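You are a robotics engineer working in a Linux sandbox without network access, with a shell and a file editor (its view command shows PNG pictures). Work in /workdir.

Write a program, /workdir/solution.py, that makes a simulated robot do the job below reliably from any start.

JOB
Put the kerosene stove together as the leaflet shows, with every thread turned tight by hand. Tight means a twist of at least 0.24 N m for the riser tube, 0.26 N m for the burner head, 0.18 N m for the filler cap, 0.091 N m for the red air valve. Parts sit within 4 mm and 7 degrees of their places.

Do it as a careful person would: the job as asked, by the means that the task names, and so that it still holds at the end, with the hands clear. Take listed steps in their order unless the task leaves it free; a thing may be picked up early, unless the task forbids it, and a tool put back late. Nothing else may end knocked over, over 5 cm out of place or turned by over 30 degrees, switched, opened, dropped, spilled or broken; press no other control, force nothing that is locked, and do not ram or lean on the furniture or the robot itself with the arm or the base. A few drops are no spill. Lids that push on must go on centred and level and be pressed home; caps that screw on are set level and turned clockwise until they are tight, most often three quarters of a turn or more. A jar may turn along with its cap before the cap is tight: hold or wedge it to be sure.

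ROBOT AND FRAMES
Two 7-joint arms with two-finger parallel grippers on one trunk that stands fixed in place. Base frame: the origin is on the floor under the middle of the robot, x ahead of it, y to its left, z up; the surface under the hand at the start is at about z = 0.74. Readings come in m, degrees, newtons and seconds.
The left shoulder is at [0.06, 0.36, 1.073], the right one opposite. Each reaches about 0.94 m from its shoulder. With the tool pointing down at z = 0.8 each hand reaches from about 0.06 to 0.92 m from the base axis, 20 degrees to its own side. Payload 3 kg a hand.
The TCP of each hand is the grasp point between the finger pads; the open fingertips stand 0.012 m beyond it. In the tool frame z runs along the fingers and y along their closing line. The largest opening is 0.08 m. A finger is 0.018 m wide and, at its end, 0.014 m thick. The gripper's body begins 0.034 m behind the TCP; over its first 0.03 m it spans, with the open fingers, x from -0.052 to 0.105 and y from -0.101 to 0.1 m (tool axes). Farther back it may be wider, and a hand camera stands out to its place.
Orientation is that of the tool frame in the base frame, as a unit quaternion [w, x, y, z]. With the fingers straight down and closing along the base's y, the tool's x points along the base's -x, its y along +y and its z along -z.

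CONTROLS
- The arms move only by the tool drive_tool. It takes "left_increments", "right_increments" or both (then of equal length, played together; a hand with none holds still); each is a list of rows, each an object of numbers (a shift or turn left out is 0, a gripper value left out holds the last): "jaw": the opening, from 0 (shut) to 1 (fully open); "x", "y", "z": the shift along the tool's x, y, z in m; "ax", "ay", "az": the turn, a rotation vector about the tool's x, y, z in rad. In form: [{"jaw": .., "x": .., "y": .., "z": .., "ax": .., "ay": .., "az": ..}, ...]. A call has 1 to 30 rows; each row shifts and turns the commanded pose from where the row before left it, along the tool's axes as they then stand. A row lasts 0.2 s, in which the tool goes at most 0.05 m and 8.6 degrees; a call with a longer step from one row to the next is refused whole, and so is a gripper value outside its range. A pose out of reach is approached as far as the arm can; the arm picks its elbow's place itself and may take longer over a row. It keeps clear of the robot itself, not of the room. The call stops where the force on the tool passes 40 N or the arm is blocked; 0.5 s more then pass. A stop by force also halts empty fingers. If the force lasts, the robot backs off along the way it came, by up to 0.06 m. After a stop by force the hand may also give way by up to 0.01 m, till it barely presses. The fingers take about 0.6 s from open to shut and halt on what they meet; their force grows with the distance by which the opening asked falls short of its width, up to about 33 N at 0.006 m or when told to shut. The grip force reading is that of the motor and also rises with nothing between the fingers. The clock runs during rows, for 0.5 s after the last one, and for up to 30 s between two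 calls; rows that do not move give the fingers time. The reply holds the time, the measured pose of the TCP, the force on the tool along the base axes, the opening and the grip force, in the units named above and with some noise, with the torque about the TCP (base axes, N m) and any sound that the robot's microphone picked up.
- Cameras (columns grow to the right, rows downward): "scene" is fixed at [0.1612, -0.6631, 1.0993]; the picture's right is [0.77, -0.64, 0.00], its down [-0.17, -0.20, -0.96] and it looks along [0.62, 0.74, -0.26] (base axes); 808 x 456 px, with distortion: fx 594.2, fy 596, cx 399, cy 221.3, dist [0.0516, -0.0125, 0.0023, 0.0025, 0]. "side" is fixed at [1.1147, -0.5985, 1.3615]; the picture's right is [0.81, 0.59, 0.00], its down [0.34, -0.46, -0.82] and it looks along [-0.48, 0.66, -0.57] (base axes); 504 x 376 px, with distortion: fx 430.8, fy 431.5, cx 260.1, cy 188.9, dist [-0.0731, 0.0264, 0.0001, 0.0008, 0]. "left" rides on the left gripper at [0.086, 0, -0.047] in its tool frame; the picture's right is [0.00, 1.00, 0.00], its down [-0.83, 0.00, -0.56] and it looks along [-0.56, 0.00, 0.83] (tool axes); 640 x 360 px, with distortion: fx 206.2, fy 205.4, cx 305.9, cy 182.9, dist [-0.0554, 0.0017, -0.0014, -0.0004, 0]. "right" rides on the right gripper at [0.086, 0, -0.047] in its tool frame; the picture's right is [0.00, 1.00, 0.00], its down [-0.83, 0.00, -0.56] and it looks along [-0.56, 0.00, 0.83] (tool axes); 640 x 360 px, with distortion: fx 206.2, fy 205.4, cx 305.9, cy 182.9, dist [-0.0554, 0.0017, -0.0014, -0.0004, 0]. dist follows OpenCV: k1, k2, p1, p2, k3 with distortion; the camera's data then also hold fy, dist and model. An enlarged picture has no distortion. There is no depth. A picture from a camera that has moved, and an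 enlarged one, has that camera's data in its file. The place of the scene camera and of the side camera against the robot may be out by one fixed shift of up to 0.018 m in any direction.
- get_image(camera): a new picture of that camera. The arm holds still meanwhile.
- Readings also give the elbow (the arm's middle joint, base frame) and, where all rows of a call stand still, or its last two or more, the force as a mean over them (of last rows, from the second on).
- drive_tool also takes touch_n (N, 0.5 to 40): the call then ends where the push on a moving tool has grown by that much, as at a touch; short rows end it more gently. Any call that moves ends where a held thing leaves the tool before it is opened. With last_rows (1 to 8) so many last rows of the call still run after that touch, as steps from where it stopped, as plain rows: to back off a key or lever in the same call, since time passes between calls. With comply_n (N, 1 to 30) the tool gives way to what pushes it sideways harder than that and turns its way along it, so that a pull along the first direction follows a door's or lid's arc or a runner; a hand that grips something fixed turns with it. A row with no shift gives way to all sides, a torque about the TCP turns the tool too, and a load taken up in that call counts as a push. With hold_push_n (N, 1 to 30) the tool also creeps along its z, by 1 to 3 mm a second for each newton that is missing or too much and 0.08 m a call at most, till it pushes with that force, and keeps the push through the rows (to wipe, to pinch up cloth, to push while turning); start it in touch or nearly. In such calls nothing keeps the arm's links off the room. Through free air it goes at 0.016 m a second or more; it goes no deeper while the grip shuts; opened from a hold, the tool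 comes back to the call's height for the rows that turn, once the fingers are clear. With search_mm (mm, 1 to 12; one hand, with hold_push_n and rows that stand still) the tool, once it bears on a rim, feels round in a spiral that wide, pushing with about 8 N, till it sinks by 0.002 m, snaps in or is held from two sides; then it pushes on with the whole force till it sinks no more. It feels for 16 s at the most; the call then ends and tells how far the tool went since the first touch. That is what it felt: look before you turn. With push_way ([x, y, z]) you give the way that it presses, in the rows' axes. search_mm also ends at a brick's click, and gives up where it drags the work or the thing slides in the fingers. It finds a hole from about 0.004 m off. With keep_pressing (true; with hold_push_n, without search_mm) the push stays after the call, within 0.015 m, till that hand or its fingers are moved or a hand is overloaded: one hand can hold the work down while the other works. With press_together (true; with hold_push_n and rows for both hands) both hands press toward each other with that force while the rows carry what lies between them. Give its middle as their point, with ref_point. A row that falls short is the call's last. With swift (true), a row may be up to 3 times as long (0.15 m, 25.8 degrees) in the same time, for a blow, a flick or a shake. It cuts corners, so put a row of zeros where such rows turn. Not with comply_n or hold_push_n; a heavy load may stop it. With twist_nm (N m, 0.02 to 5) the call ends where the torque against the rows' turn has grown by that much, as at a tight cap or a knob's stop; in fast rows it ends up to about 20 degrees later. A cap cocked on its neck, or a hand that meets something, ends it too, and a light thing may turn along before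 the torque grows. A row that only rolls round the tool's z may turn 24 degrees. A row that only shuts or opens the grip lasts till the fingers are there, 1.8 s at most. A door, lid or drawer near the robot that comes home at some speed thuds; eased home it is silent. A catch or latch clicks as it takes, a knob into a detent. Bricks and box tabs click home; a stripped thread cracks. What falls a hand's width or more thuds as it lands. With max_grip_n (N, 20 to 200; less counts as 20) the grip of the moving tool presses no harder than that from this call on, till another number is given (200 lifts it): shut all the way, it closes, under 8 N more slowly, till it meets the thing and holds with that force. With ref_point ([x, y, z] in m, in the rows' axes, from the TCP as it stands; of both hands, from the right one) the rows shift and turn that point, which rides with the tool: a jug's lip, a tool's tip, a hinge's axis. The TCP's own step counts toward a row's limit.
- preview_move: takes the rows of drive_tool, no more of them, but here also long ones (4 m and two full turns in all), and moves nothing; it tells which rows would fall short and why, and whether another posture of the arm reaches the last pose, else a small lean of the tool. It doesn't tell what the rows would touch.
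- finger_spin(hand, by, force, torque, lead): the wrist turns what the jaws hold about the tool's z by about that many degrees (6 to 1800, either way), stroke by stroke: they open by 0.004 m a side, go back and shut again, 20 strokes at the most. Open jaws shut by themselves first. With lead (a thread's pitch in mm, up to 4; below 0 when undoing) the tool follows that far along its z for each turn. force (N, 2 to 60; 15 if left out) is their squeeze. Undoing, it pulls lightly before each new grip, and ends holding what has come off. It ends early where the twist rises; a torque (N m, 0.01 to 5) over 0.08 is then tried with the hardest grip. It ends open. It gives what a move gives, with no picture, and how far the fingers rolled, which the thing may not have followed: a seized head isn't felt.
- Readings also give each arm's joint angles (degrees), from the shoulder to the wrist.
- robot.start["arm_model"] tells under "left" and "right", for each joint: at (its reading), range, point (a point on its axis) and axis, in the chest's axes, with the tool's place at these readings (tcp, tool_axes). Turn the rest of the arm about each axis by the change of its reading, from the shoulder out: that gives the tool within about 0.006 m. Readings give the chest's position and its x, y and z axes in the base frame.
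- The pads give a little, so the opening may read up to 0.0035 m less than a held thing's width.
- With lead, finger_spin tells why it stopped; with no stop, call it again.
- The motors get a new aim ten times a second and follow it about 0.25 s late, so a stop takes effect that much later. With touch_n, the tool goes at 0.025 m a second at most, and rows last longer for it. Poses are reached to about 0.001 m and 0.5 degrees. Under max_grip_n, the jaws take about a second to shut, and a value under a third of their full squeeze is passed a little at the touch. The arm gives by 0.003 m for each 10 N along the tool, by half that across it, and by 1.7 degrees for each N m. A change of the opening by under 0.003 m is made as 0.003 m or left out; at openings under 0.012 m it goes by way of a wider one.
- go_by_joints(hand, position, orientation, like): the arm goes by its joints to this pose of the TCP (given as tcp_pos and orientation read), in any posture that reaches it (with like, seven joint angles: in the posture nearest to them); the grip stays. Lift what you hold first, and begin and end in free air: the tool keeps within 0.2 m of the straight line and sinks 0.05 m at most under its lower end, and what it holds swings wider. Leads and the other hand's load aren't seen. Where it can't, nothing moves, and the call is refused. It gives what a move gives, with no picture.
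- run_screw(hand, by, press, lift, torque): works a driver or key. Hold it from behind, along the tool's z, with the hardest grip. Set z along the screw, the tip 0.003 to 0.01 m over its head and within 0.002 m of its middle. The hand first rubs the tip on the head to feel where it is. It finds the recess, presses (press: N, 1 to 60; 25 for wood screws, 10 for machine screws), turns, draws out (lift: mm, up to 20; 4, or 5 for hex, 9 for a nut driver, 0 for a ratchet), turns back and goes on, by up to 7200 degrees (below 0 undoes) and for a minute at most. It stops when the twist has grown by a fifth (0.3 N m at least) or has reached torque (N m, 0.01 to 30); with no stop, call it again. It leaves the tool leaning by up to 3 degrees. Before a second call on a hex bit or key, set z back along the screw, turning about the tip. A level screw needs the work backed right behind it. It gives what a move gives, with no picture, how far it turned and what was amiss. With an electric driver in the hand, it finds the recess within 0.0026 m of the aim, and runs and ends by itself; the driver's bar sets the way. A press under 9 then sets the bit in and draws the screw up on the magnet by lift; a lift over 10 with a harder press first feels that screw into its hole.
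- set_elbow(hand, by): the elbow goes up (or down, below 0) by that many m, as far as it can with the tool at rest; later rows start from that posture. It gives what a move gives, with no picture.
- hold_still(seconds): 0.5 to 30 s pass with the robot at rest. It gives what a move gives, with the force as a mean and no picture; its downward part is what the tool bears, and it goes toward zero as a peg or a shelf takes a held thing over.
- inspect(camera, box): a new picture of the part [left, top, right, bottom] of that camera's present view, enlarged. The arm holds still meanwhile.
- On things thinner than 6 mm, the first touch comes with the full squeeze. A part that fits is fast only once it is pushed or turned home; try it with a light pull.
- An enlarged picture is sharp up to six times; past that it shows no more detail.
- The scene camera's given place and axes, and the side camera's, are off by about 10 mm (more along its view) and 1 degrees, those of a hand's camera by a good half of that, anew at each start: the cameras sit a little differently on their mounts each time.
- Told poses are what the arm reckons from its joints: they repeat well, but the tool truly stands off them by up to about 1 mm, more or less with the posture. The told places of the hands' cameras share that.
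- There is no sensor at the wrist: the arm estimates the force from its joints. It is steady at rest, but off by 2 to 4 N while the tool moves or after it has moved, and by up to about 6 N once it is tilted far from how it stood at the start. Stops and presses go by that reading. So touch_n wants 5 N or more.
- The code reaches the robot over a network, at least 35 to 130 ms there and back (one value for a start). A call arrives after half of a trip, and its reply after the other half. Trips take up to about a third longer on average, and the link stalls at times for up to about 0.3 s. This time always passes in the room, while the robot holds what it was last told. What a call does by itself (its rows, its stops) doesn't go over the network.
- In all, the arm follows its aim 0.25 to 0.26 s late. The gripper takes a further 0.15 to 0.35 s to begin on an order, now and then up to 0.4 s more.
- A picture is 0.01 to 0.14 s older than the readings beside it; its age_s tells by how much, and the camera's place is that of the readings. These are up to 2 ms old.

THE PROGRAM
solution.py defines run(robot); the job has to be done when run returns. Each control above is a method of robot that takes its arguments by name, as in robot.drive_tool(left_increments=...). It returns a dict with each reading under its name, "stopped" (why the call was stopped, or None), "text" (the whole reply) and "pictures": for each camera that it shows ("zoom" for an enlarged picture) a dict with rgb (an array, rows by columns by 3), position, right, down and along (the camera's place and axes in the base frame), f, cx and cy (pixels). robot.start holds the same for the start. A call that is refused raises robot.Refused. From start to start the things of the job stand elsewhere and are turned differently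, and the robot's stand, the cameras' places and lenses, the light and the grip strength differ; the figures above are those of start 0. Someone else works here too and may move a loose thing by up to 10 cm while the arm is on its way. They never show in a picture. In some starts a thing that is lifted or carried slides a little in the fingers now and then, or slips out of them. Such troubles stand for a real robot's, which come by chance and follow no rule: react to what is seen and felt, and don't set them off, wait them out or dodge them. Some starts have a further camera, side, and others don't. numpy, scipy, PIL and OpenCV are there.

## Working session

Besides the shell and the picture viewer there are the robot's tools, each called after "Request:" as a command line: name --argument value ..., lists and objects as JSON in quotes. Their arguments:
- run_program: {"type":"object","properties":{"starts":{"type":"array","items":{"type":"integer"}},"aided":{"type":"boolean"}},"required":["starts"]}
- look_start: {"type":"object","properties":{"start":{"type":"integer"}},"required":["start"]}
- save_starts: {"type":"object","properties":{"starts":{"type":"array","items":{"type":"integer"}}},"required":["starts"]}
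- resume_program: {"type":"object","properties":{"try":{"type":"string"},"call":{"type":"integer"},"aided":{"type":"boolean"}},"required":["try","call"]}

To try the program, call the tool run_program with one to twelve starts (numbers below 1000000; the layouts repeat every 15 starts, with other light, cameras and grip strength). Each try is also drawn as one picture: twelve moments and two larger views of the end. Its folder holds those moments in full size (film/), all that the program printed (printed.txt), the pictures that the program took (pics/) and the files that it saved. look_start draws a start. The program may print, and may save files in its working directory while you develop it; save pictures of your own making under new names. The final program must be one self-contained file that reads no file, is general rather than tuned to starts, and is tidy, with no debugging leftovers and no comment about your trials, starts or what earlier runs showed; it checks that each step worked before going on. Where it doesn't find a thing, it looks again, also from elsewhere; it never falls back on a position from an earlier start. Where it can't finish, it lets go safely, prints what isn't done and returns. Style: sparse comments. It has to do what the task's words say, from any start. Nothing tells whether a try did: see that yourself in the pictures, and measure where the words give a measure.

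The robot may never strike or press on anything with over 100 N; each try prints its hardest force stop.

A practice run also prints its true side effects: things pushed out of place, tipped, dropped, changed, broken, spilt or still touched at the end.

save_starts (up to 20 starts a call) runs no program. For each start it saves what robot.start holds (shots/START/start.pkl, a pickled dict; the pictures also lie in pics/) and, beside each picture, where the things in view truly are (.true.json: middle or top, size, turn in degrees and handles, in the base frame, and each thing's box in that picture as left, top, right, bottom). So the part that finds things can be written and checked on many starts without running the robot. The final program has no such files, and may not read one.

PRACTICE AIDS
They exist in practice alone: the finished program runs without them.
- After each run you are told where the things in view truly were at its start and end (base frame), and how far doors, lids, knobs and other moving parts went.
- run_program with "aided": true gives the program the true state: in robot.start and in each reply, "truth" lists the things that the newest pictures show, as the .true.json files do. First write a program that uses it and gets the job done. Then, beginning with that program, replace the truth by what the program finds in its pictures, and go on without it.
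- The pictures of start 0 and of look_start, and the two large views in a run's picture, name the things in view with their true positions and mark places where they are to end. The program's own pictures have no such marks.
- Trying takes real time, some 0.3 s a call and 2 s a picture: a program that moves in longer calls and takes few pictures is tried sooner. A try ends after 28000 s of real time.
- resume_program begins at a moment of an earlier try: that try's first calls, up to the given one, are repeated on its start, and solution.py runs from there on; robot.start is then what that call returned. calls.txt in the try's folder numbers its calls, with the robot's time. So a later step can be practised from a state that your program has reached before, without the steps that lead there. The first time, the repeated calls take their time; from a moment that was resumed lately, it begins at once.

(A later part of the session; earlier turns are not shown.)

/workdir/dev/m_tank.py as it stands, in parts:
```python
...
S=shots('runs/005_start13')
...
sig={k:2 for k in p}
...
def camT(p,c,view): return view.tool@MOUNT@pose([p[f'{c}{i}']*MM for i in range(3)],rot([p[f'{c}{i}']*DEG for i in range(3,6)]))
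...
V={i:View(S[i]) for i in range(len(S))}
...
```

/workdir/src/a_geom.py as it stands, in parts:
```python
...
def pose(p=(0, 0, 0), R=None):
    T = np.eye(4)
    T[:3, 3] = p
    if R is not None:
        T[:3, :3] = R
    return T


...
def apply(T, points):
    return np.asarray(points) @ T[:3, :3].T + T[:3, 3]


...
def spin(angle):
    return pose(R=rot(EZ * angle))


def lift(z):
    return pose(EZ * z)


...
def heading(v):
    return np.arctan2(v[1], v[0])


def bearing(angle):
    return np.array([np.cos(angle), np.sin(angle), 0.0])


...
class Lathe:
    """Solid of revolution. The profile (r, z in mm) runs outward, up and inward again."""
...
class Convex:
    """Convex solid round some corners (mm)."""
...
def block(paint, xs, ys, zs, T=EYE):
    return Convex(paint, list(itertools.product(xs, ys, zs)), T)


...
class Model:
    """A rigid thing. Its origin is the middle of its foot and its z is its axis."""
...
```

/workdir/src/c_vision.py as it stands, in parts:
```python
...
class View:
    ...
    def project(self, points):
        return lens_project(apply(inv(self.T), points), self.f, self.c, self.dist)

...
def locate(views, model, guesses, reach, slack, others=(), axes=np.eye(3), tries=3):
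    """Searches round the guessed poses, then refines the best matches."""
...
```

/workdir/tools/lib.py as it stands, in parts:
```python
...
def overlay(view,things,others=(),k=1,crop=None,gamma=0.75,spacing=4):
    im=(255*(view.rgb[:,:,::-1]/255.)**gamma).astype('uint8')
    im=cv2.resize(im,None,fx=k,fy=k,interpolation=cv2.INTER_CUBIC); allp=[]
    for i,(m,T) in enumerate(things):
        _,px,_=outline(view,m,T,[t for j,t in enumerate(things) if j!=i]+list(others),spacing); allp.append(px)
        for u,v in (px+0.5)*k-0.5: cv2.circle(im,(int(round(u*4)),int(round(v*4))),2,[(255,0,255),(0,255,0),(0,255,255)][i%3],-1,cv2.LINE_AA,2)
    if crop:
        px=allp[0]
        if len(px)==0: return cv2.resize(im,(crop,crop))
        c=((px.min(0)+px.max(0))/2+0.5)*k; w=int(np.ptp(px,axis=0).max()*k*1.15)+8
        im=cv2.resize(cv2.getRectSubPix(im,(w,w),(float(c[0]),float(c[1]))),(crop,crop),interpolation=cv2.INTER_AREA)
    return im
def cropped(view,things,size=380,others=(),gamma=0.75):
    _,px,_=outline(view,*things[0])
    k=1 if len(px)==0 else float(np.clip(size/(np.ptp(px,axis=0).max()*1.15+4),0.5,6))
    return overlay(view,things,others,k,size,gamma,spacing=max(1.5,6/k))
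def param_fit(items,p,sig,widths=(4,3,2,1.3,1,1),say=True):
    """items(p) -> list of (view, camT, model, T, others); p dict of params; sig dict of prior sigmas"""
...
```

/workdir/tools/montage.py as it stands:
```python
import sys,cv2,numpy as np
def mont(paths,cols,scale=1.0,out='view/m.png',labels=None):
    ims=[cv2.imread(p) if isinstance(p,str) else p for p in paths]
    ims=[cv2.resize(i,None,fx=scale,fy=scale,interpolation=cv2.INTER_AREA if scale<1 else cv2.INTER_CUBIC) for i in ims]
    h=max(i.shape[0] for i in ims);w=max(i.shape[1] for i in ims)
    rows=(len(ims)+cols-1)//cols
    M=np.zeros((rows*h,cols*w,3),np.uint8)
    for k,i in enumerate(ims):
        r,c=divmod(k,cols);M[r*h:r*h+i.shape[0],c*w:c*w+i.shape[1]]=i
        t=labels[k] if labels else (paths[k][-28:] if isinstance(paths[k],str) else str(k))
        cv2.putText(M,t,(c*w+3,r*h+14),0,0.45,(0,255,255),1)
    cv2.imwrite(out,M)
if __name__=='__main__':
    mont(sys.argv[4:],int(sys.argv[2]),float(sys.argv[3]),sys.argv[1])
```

View /workdir/view/m.png

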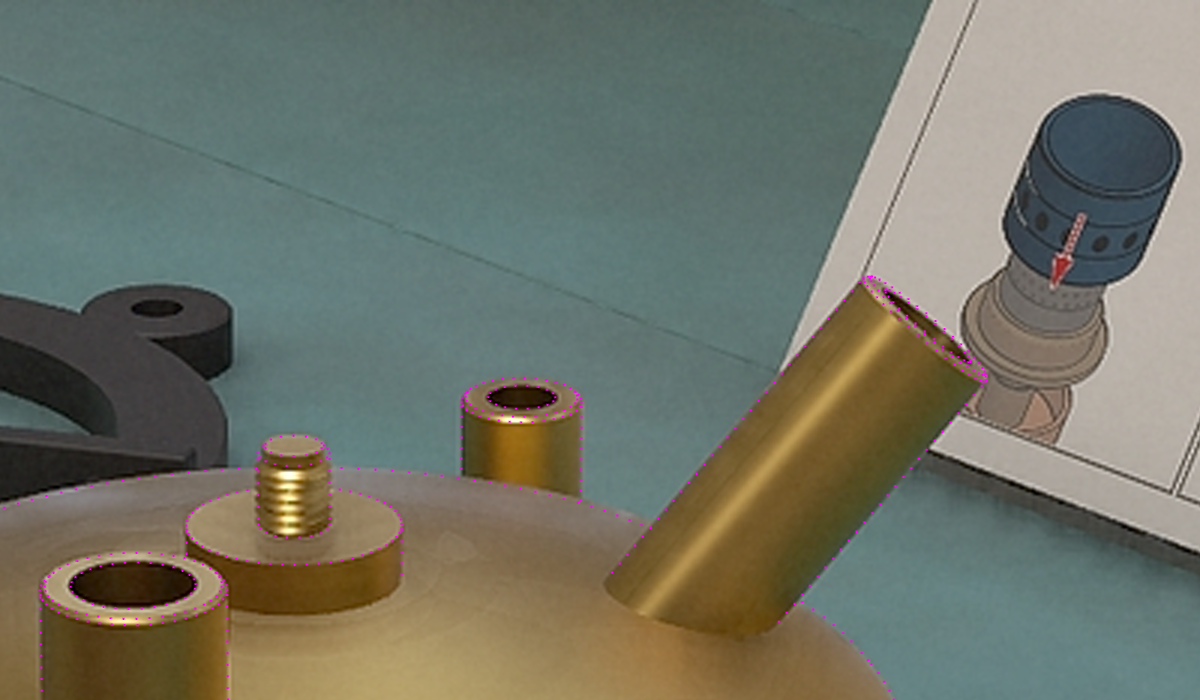

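```bash
cd /workdir; sed -i 's/,2,\[(255,0,255),(0,255,0),(0,255,255)\]\[i%3\],-1,cv2.LINE_AA,2)/,4,[(255,0,255),(0,255,0),(0,255,255)][i%3],-1,cv2.LINE_AA,2)/; s/spacing=max(1.5,6\/k)/spacing=max(1.5,9\/k)/' tools/lib.py
cat > dev/m_parts.py <<'E'
exec(open('dev/m_tank.py').read().split("if __name__")[0])
PT=pickle.load(open('dev/p_tank.pkl','rb'))
truth={t['name']:t for s in S if s['truth'] for t in s['truth']}
truth.update({t['name']:t for t in json.load(open('shots/13/pics/000_scene.true.json'))['things']})
def L(txt): return lambda p: Model(Lathe('x',eval(txt,{},p)))
def ringm(p):
    s=[Lathe('x',[(p['ri'],0),(p['ro'],0),(p['ro'],p['h']),(p['ri'],p['h'])])]
    for a in (0,120,240):
        s.append(Lathe('x',[(p['rh'],0),(p['rl'],0),(p['rl'],p['hl']),(p['rh'],p['hl'])],pose(bearing(a*DEG)*p['R']*MM)))
        s.append(block('x',(p['p0'],p['p1']),(-p['w'],p['w']),(p['pz0'],p['pz1']),spin((a+60)*DEG)))
    return Model(*s)
def valve(p):
    s=[Lathe('x',[(p['ri'],0),(p['ro'],0),(p['ro'],p['h']),(p['ri'],p['h'])])]
    for a in (0,180): s.append(Convex('x',[(x,y,z) for y in(-p['w'],p['w']) for x,z in((4,p['z0']),(p['x1'],p['z1']),(p['x2'],p['z2']),(p['x3'],p['z3']),(4,p['z4']))],spin(a*DEG)))
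    return Model(*s)
D={'fuel strainer':(L('[(0,0),(r0,0),(r0,z1),(r1,z1),(r1,z2),(r2,z2),(r2,z2-.2),(0,z2-.2)]'),dict(r0=7,z1=15,r1=10.5,z2=23,r2=7.2)),
'pump plunger':(L('[(0,0),(r0-c0,0),(r0,c0),(r0,z1),(r1,z1),(r1,z2),(r2,z2),(r2,z3),(r3-c1,z3),(r3,z3+c2),(r3,z4-c3),(r3-c4,z4),(0,z4)]'),dict(r0=6.8,c0=1,z1=32,r1=12,z2=41,r2=2.5,z3=49,r3=9.5,c1=2.5,c2=2.5,c3=3,c4=3,z4=65)),
'copper spirit cup':(L('[(rh,0),(ro-c,0),(ro,c),(ro,h),(ri,h),(ri,t),(rh,t)]'),dict(rh=4.9,ro=25,c=1,h=12,ri=22.5,t=2.5)),
'inner flame cap':(L('[(0,0),(r,0),(r,h-c),(r-d,h),(0,h)]'),dict(r=10.5,h=15,c=1.5,d=1.6)),
'outer flame cap':(L('[(0,0),(r,0),(r,h-c),(r-d,h),(0,h)]'),dict(r=19.3,h=27,c=1.5,d=1.8)),
'wind guard':(L('[(ri,0),(r,0),(r,h-c),(r-c,h),(ri,h)]'),dict(r=28.4,h=34,c=.8,ri=25)),
'filler cap':(L('[(0,0),(r,0),(r,h-c),(r-d,h),(rs,h),(rs,zs-.7),(rs-.7,zs),(0,zs)]'),dict(r=16.3,h=23,c=1.2,d=1.2,rs=2.3,zs=32)),
'burner head':(L('[(0,0),(r0,0),(r0,z0),(r1,z0),(r1,z1),(r2,z1),(r2,z2),(r3,z2),(r3,z3-c3),(r3-c3,z3),(r4,z3),(r4,z4-c4),(r4-c4,z4),(r5,z4),(r5,z5-c5),(r5-c5,z5),(0,z5)]'),dict(r0=9,z0=14,r1=8,z1=27,r2=29,z2=30,r3=23.5,z3=42,c3=2,r4=15.3,z4=49,c4=1.2,r5=6.3,z5=60,c5=1.5)),
'riser tube':(L('[(rh,0),(r-c,0),(r,c),(r,zg-.4),(r-.6,zg),(r,zg+.4),(r,h),(rs,h),(rs,zs-1),(rs-1,zs),(0,zs),(0,14),(rh,14)]'),dict(rh=5.3,r=13,c=1,zg=17,h=28,rs=4.4,zs=41)),
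'stove leg':(L('[(0,0),(r,0),(r,z1),(rc,z2),(rc,z3),(rp,z3),(rp,z4),(rt,z5),(0,z5)]'),dict(r=4,z1=146,rc=7.5,z2=150,z3=152,rp=2.8,z4=157,rt=1,z5=162)),
'pan ring':(ringm,dict(ri=60,ro=79,h=9,rh=4,rl=12,hl=9,R=88.2,p0=38,p1=76,w=2.5,pz0=3,pz1=15)),
'red air valve':(valve,dict(ri=2.8,ro=6,h=9,w=1.8,z0=1,x1=14,z1=9,x2=13,z2=16,x3=8,z3=15,z4=7))}
def PO(n,p,yaw0):
    if n in('riser tube','red air valve'):
        return pose([p['x']*MM,p['y']*MM,p['z']*MM],rot(EZ*p['yaw']*DEG)@rot(EY*(90+p['pitch'])*DEG)@rot(EZ*(90+p['roll'])*DEG))@lift(-0.0205 if n=='riser tube' else -0.008)
    return pose([p['x']*MM,p['y']*MM,p['z']*MM],rot(EZ*p['yaw']*DEG))
OUT={}
def do(n,show=4):
    f,p=D[n]; p=dict(p); sig={k:1.0 for k in p}; t=truth[n]
    ids=[i for i,s in enumerate(S) if s['tag']==n]
    p.update(x=t['centre'][0]*1e3,y=t['centre'][1]*1e3,z=740,yaw=0,pitch=0,roll=0); sig.update(x=2,y=2)
    cam=lambda i:camT(PT,S[i]['hand'],V[i])
    for i in ids: V[i].T=cam(i)
    if n=='stove leg': p.update(y=-240,z=747); ids+=[51,53,55]
    if n in('riser tube','red air valve','pan ring'):
        p['z']=dict(riser=753,red=746,pan=740)[n.split()[0]]; sig.update(yaw=5)
        if n[0]=='r': sig.update(pitch=5,z=.3)
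        if n[1]=='e': sig.update(roll=10)
        m=f(p); G=[PO(n,{**p,'yaw':a},0) for a in range(0,360 if n[0]=='r' else 120,6)]
        T,q=locate([V[ids[0]],V[ids[-1]]],m,G,[.012,.012,0],[.02,.02,.001,.2 if n[1]=='e' else .01,.2 if n[1]=='e' else .01,1],tries=4)
        if n[0]=='r':
            c=apply(T,EZ*(0.0205 if n=='riser tube' else 0.008)); p.update(x=c[0]*1e3,y=c[1]*1e3,yaw=heading(T[:3,2])/DEG)
        else: p.update(x=T[0,3]*1e3,y=T[1,3]*1e3,yaw=heading(T[:3,0])/DEG)
    for i in ids:
        for k in 'uv': p[f'{k}{i}_']=0; sig[f'{k}{i}_']=.5 if S[i]['hand'] in('left','right') else 1
    def items(p):
        m=f(p); return [(V[i],cam(i)@pose([p[f'u{i}_']*MM,p[f'v{i}_']*MM,0]),m,PO(n,p,0),[(Model(block('x',(-30,30),(-300,300),(0,26))),pose([.82,-.2,.74]))] if n=='stove leg' else []) for i in ids]
    p=param_fit(items,p,sig,(6,4,3,2,2,1.3,1,1),say=False)
    print(n,t['centre'],t['size'],t['yaw'],', '.join(f'{k}={v:.2f}' for k,v in p.items() if k[-1]!='_'))
    m=f(p); T=PO(n,p,0); OUT[n]=p
    pick=[ids[0],ids[2]]+[i for i in ids if S[i]['hand'] in('scene','side')]
    return [cropped(V[i],[(m,T)],320) for i in pick[:show]]
if __name__=='__main__':
    ims=[]
    for n in D:
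        if len(sys.argv)==1 or any(a in n for a in sys.argv[1:]): ims+=do(n,3)
    mont(ims,6,1,'view/m.png')
E
time python3 dev/m_parts.py
```

```text
fuel strainer [0.595, 0.378, 0.751] [0.021, 0.021, 0.023] -62.0 r0=7.07, z1=13.84, r1=10.55, z2=23.06, r2=7.49, x=594.56, y=376.63, z=740.00, yaw=0.00, pitch=0.00, roll=0.00
pump plunger [0.884, -0.054, 0.772] [0.024, 0.024, 0.065] 16.0 r0=6.82, c0=1.56, z1=32.19, r1=11.99, z2=40.23, r2=2.41, z3=50.02, r3=9.42, c1=3.18, c2=2.09, c3=3.48, c4=2.41, z4=65.30, x=883.94, y=-54.30, z=740.00, yaw=0.00, pitch=0.00, roll=0.00
copper spirit cup [0.591, -0.031, 0.746] [0.05, 0.05, 0.012] -172.0 rh=4.60, ro=25.15, c=0.12, h=12.03, ri=22.49, t=2.82, x=590.58, y=-31.35, z=740.00, yaw=0.00, pitch=0.00, roll=0.00
inner flame cap [0.716, -0.12, 0.747] [0.021, 0.021, 0.015] 173.0 r=10.48, h=15.29, c=1.66, d=1.48, x=715.77, y=-119.86, z=740.00, yaw=0.00, pitch=0.00, roll=0.00
outer flame cap [0.923, -0.266, 0.753] [0.039, 0.039, 0.027] -26.0 r=19.79, h=25.57, c=1.50, d=-0.00, x=922.98, y=-266.10, z=740.00, yaw=0.00, pitch=0.00, roll=0.00
wind guard [0.634, -0.299, 0.757] [0.057, 0.057, 0.034] -151.0 r=28.69, h=33.81, c=0.60, ri=25.21, x=632.59, y=-298.65, z=740.00, yaw=0.00, pitch=0.00, roll=0.00
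filler cap [0.651, 0.329, 0.756] [0.033, 0.033, 0.032] -34.0 r=16.39, h=22.57, c=1.24, d=-0.04, rs=2.44, zs=31.79, x=650.65, y=327.97, z=740.00, yaw=0.00, pitch=0.00, roll=0.00
burner head [0.743, -0.3, 0.77] [0.058, 0.058, 0.06] 151.0 r0=9.33, z0=14.90, r1=9.34, z1=29.85, r2=29.12, z2=32.81, r3=22.13, z3=43.98, c3=0.01, r4=15.57, z4=48.44, c4=-0.01, r5=4.98, z5=60.04, c5=-0.01, x=742.62, y=-300.10, z=740.00, yaw=0.00, pitch=0.00, roll=0.00
riser tube [0.604, -0.193, 0.753] [0.026, 0.026, 0.041] 109.0 rh=5.13, r=12.87, c=0.65, zg=14.83, h=26.29, rs=3.75, zs=41.41, x=603.29, y=-193.91, z=753.42, yaw=108.88, pitch=-0.14, roll=0.00
stove leg [0.82, -0.285, 0.828] [0.015, 0.015, 0.162] -90.0 r=4.69, z1=145.88, rc=7.47, z2=149.67, z3=152.99, rp=2.96, z4=158.03, rt=0.89, z5=162.10, x=819.74, y=-240.56, z=747.00, yaw=0.00, pitch=0.00, roll=0.00
pan ring [0.811, 0.255, 0.747] [0.178, 0.178, 0.015] -28.0 ri=60.15, ro=78.15, h=9.62, rh=4.35, rl=12.89, hl=9.49, R=88.44, p0=36.52, p1=75.97, w=2.91, pz0=2.27, pz1=14.45, x=816.24, y=264.59, z=740.00, yaw=2.44, pitch=0.00, roll=0.00
red air valve [0.602, 0.238, 0.746] [0.028, 0.012, 0.016] -28.0 ri=2.78, ro=5.76, h=9.03, w=1.73, z0=0.35, x1=13.82, z1=8.78, x2=13.89, z2=12.99, x3=9.12, z3=15.72, z4=6.60, x=602.07, y=236.16, z=746.35, yaw=-118.28, pitch=-0.33, roll=-0.01
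real	0m30.618s
user	0m31.258s
sys	0m1.608s
```

View /workdir/view/m.png

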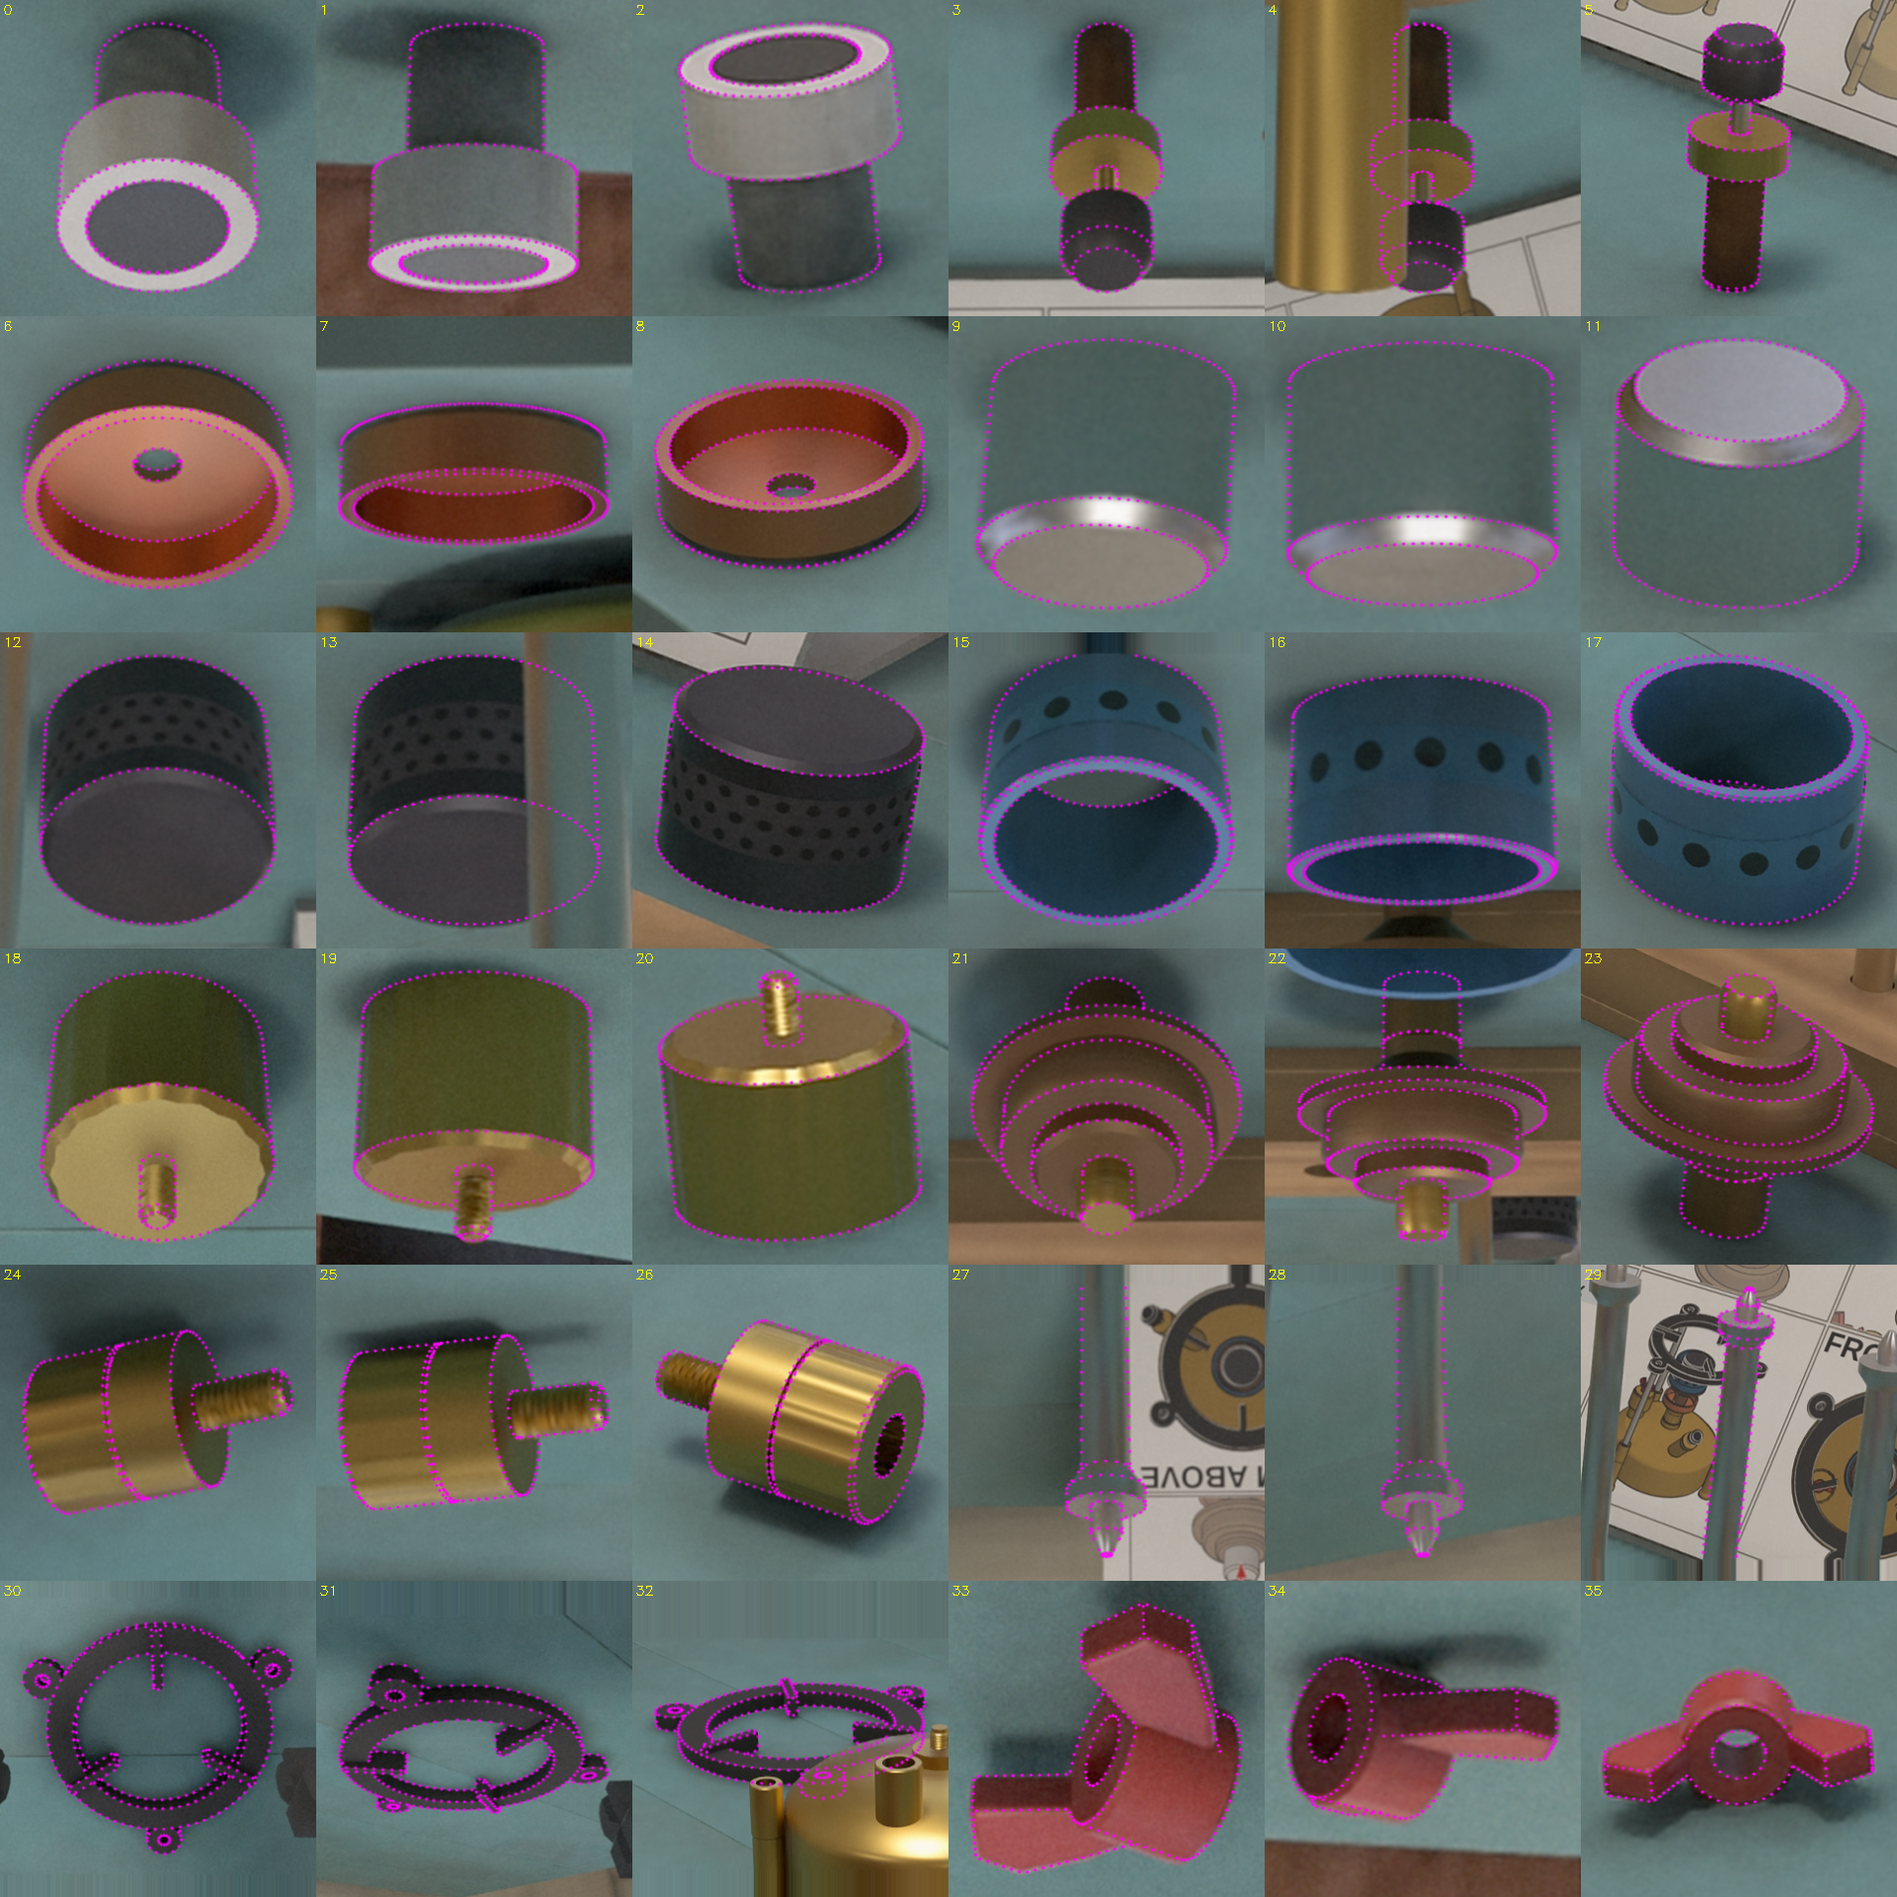

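```bash
cd /workdir; cat > /tmp/d.py <<'E'
src=open('dev/m_parts.py').read().split("if __name__")[0].replace('(6,4,3,2,2,1.3,1,1)','(2,2,1.5,1.3,1,1)').replace("sig={k:1.0 for k in p}","sig={k:(.1 if k[0] in 'cd' else .4) for k in p}").replace("    if n=='stove leg': p.update","    p.update(XY[n])\n    if n=='stove leg': p.update")
exec(src)
XY={'outer flame cap':dict(x=922.98,y=-266.1),'filler cap':dict(x=650.65,y=327.97),'burner head':dict(x=742.62,y=-300.1),'stove leg':dict(x=819.74)}
D['outer flame cap'][1].update(r=19.6,h=27,c=1.5,d=1.5)
D['filler cap'][1].update(r=16.4,h=23.6,c=1.1,d=1.1,rs=2.3,zs=31.8)
D['burner head'][1].update(r0=9.3,z0=15,r1=8.6,z1=30,r2=29,z2=33,r3=23.8,z3=44,c3=1.8,r4=15.6,z4=49.6,c4=1.2,r5=6.2,z5=60,c5=1.2)
D['stove leg'][1].update(r=4.1,z1=146,z2=150,z3=153,rp=3,z4=158,rt=.9)
ims=[]
for n in XY: ims+=do(n,4)
mont(ims,8,.75,'view/m2.png')
ims=[]
for i in (3,4):
    im=(255*(S[i]['rgb'][:,:,::-1]/255.)**.55).astype('uint8'); im=cv2.resize(im,None,fx=1.5,fy=1.5,interpolation=cv2.INTER_CUBIC); ims.append(im); print(S[i]['opening'])
mont(ims,2,1,'view/m.png')
E
python3 /tmp/d.py
```

```text
Traceback (most recent call last):
  File "/tmp/d.py", line 2, in <module>
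    exec(src)
    ~~~~^^^^^
  File "<string>", line 1
    exec(open('dev/m_tank.py').read().split("
                                            ^
SyntaxError: unterminated string literal (detected at line 1)
```

View /workdir/view/m2.png

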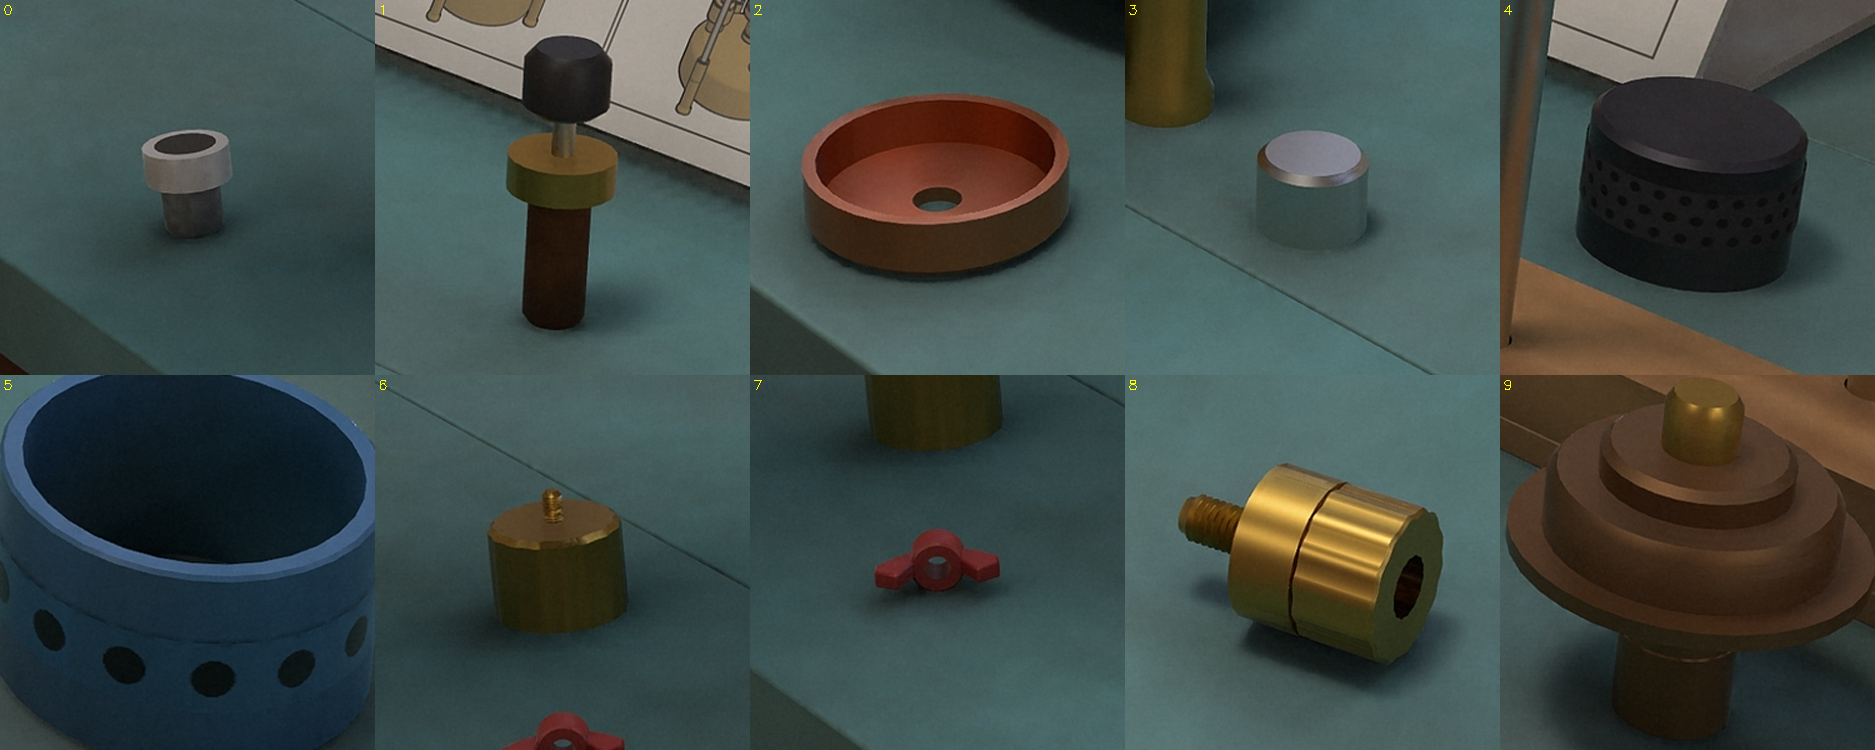

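View /workdir/view/m.png

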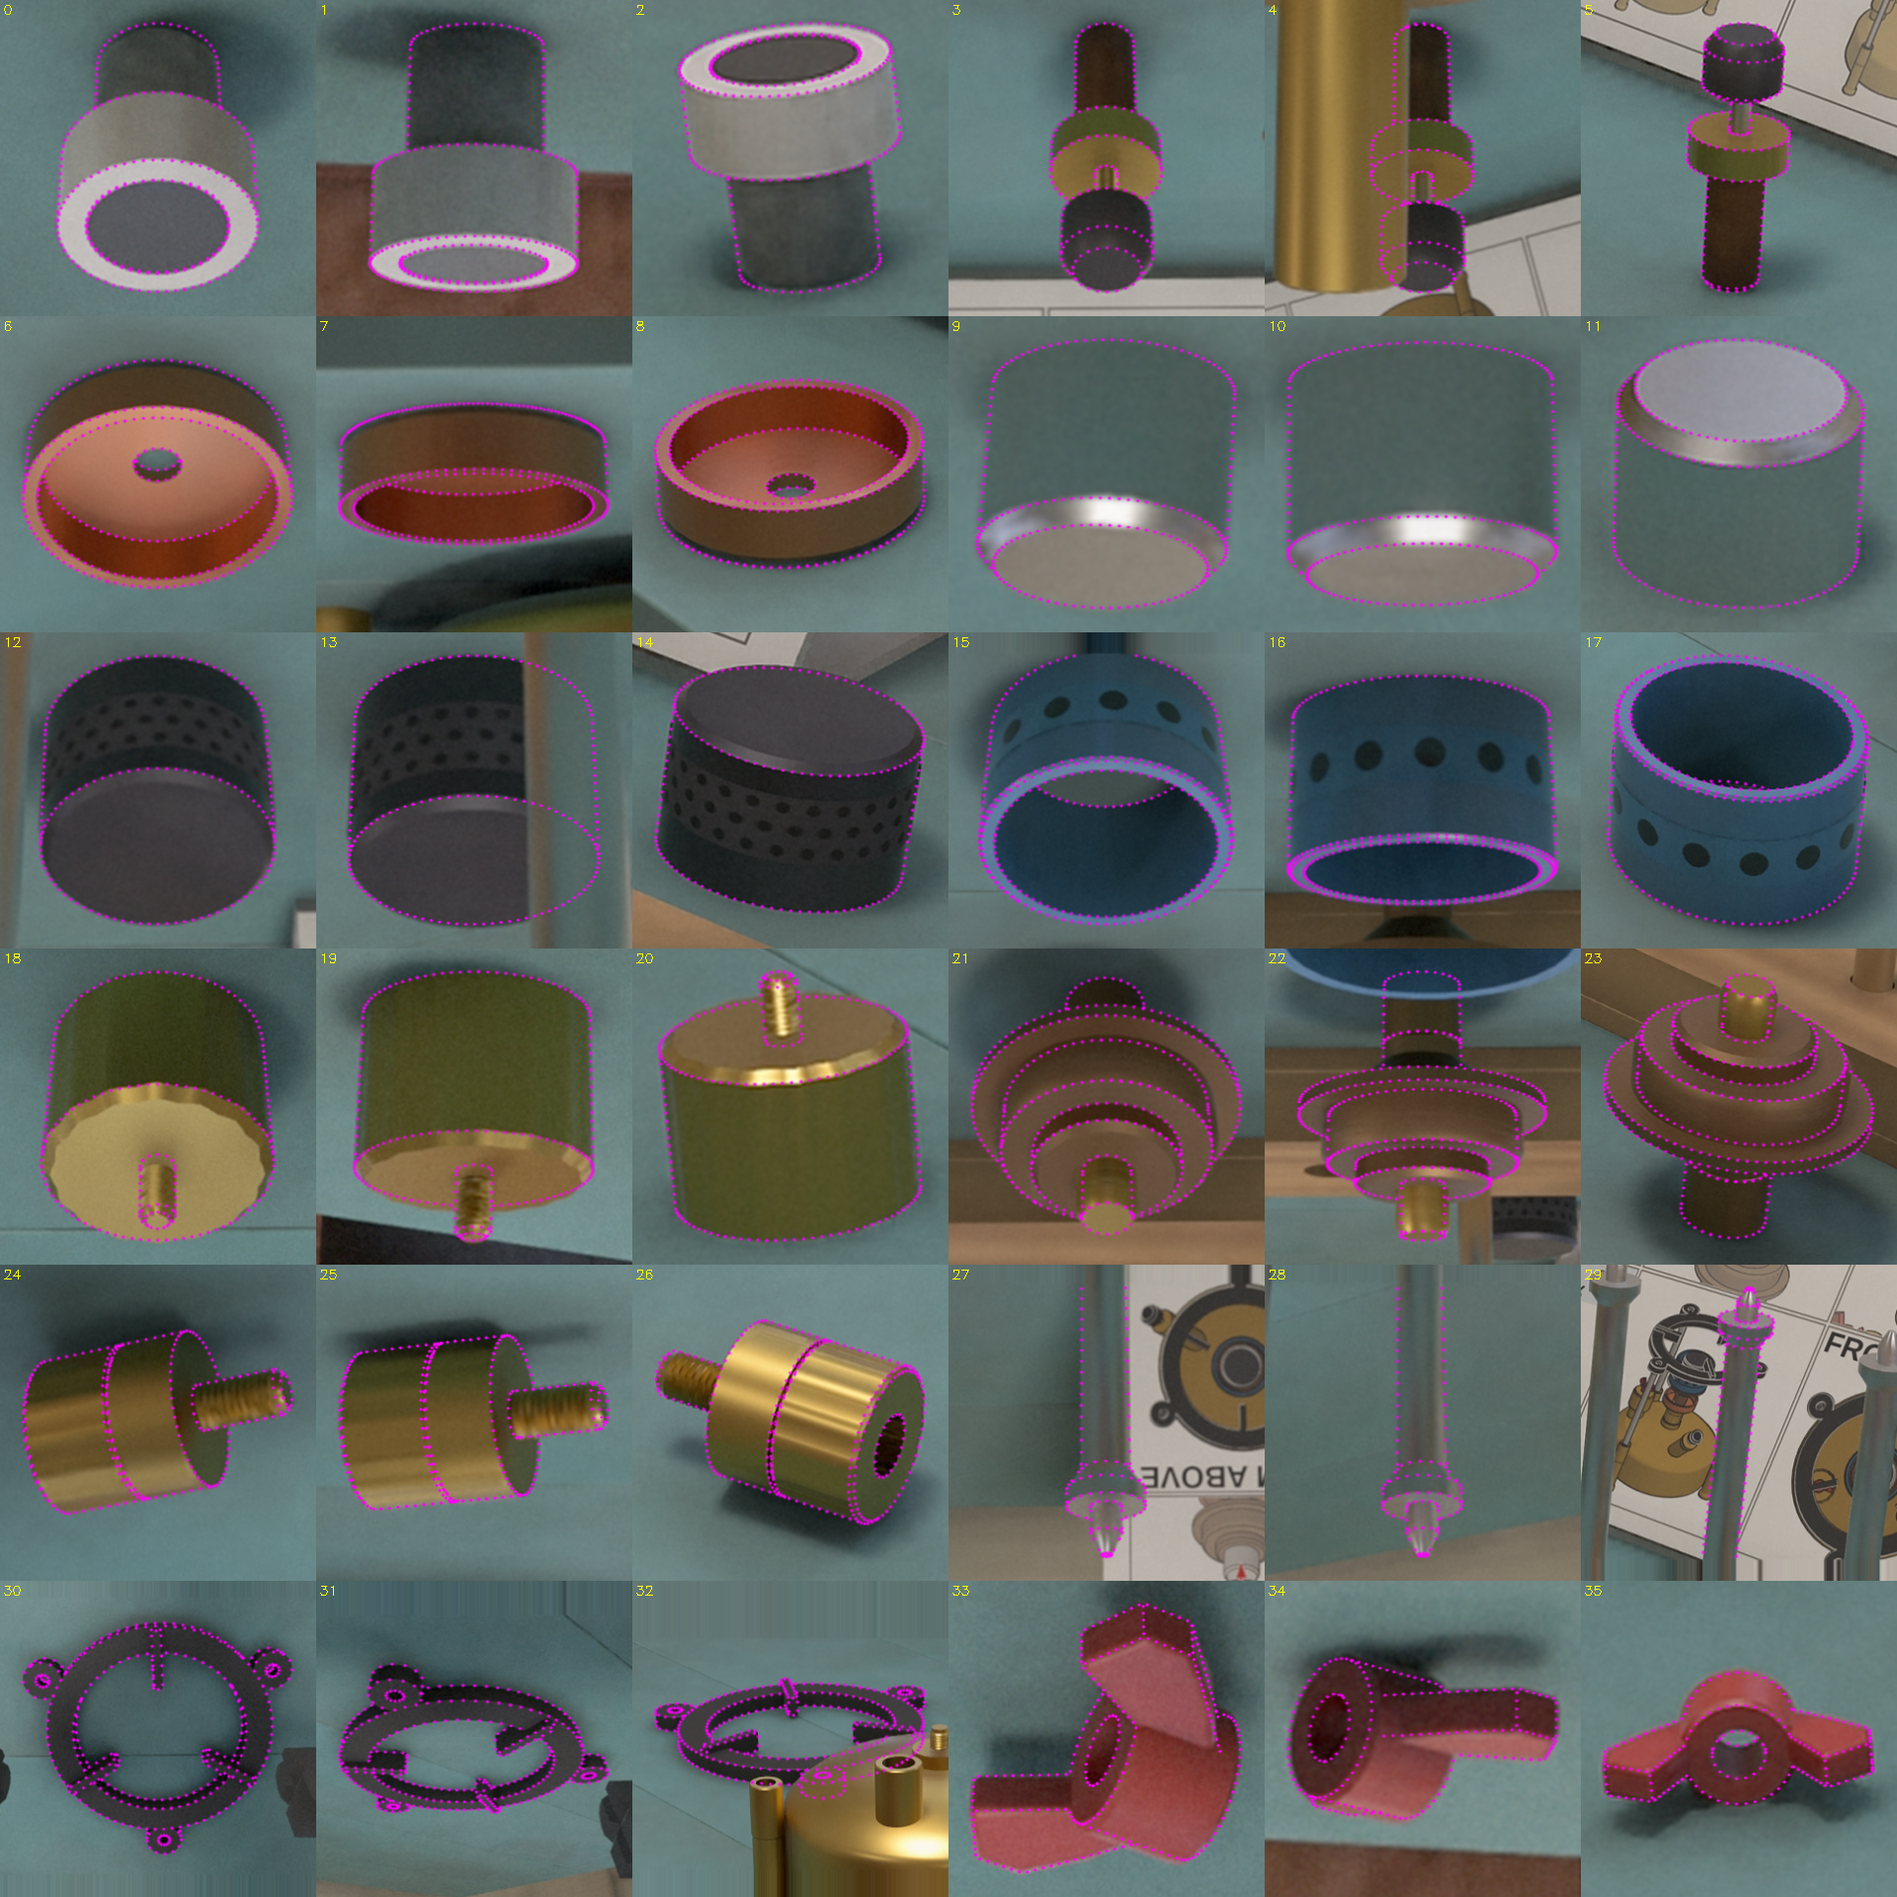

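```bash
cd /workdir; sed -i "1s/.*/src=open('dev\/m_parts.py').read().rsplit('if __name__',1)[0].replace('(6,4,3,2,2,1.3,1,1)','(2,2,1.5,1.3,1,1)').replace('sig={k:1.0 for k in p}','sig={k:(.1 if k[0] in \"cd\" else .4) for k in p}').replace(\"    if n=='stove leg': p.update\",\"    p.update(XY[n])\\\\n    if n=='stove leg': p.update\")/" /tmp/d.py; python3 /tmp/d.py
```

```text
outer flame cap [0.923, -0.266, 0.753] [0.039, 0.039, 0.027] -26.0 r=19.73, h=27.03, c=1.57, d=1.57, x=922.96, y=-266.12, z=740.00, yaw=0.00, pitch=0.00, roll=0.00
filler cap [0.651, 0.329, 0.756] [0.033, 0.033, 0.032] -34.0 r=16.35, h=24.01, c=1.47, d=1.47, rs=2.34, zs=31.95, x=650.64, y=328.01, z=740.00, yaw=0.00, pitch=0.00, roll=0.00
burner head [0.743, -0.3, 0.77] [0.058, 0.058, 0.06] 151.0 r0=9.31, z0=14.95, r1=9.31, z1=29.92, r2=29.13, z2=32.92, r3=23.57, z3=44.00, c3=1.53, r4=15.53, z4=50.02, c4=1.51, r5=6.11, z5=60.07, c5=1.16, x=742.54, y=-300.07, z=740.00, yaw=0.00, pitch=0.00, roll=0.00
stove leg [0.82, -0.285, 0.828] [0.015, 0.015, 0.162] -90.0 r=4.68, z1=145.96, rc=7.48, z2=149.77, z3=153.07, rp=2.96, z4=158.12, rt=0.89, z5=162.15, x=819.68, y=-240.57, z=747.00, yaw=0.00, pitch=0.00, roll=0.00
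0.0502
0.0201
```

View /workdir/view/m.png

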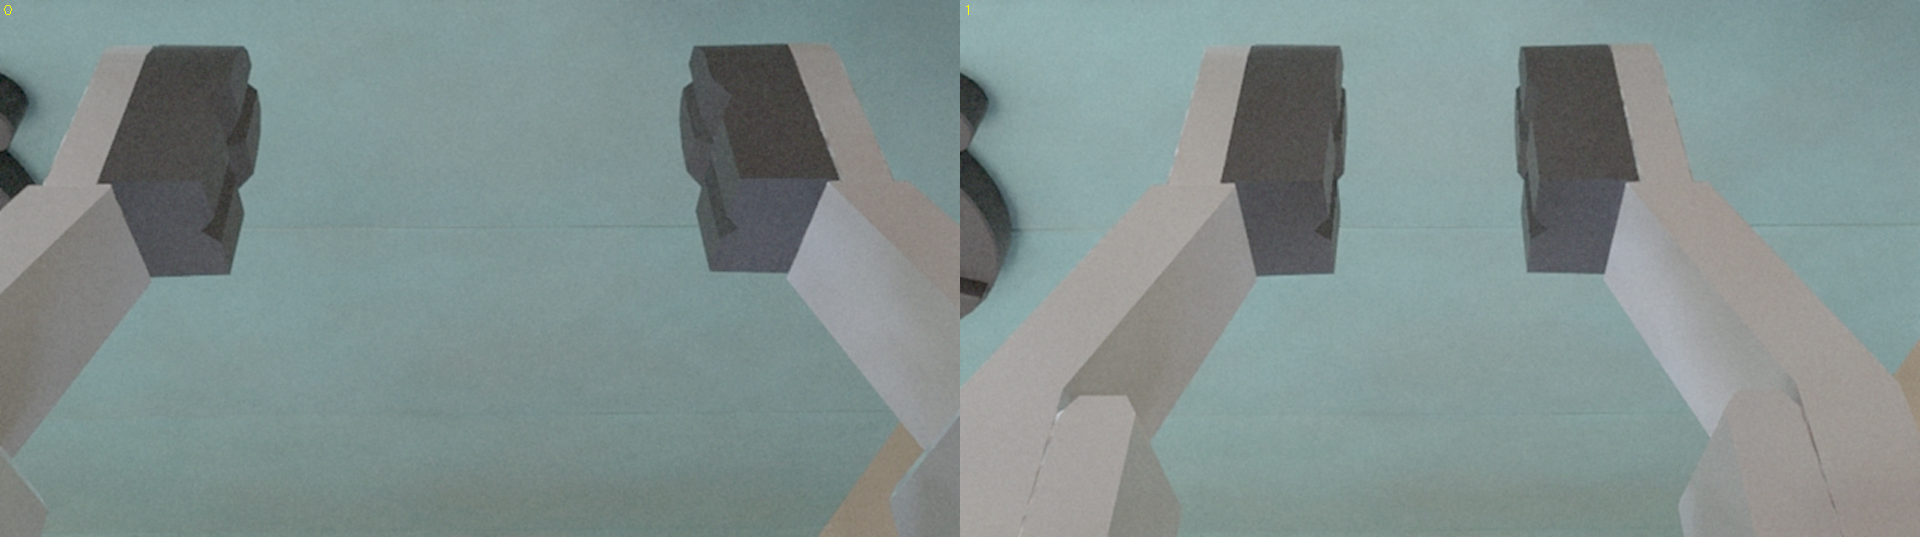

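```bash
cd /workdir; cat > /tmp/d.py <<'E'
exec(open('dev/m_tank.py').read().split("if __name__")[0])
from scipy.optimize import least_squares
PT=pickle.load(open('dev/p_tank.pkl','rb'))
C={(3,-1):dict(a=(154,45),b=(244,47),c=(99,183),d=(202,180),e=(150,276),f=(231,274),g=(107,47),h=(50,184),i=(28,187),j=(110,185)),
(3,1):dict(a=(788,44),b=(694,47),c=(839,179),d=(740,178),e=(788,273),f=(710,271),g=(830,44),h=(891,181),i=(912,183),j=(828,181)),
(4,-1):dict(a=(292,46),b=(378,46),c=(262,182),d=(363,181),e=(296,275),f=(374,273),g=(247,47),h=(209,184),i=(196,185),j=(275,184),k=(103,390),l=(192,440),m=(0,385)),
(4,1):dict(a=(650,45),b=(562,47),c=(680,180),d=(573,180),e=(645,273),f=(568,272),g=(692,45),h=(733,182),i=(748,183),j=(665,182),k=(837,384),l=(751,437),m=(935,375))}
N='abcdefghijklm'
def res(v):
    out=[]
    for (i,sg),c in C.items():
        w=V[i]; w.T=inv(w.tool)@camT(PT,'left',w)@pose(v[-6:-3]*MM,rot(v[-3:]*DEG))
        for n,uv in c.items():
            x,y,z=v[3*N.index(n):][:3]; out+=list(w.project(np.array([x,sg*(y+S[i]['opening']*500),z])*MM)-((np.array(uv)+.5)/1.5-.5))
    return np.r_[out,v[-6:-3]/.4,v[-3:]/.1]
r=least_squares(res,np.r_[np.tile([5.,5,-5],13),np.zeros(6)])
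for n,q in zip(N,r.x.reshape(-1,3)): print(n,q)
print(r.x[-6:],np.abs(r.fun).max())
E
python3 /tmp/d.py
```

```text
a [8.81 9.46 9.73]
b [ 5.73  0.37 11.9 ]
c [ 9.02  9.49 -5.78]
d [10.44 -0.4  -6.48]
e [-7.64  8.13 -6.23]
f [-8.75  0.19 -5.53]
g [ 9.22 14.06  9.31]
h [ 7.74 14.81 -5.21]
i [11.08 14.95 -7.3 ]
j [10.22  7.86 -6.67]
k [ 14.13  16.33 -24.1 ]
l [ 21.35   7.22 -29.42]
m [-12.42  36.54 -13.97]
[-0.02 -0.   -0.   -0.   -0.05  0.05] 2.2642250163755193
```

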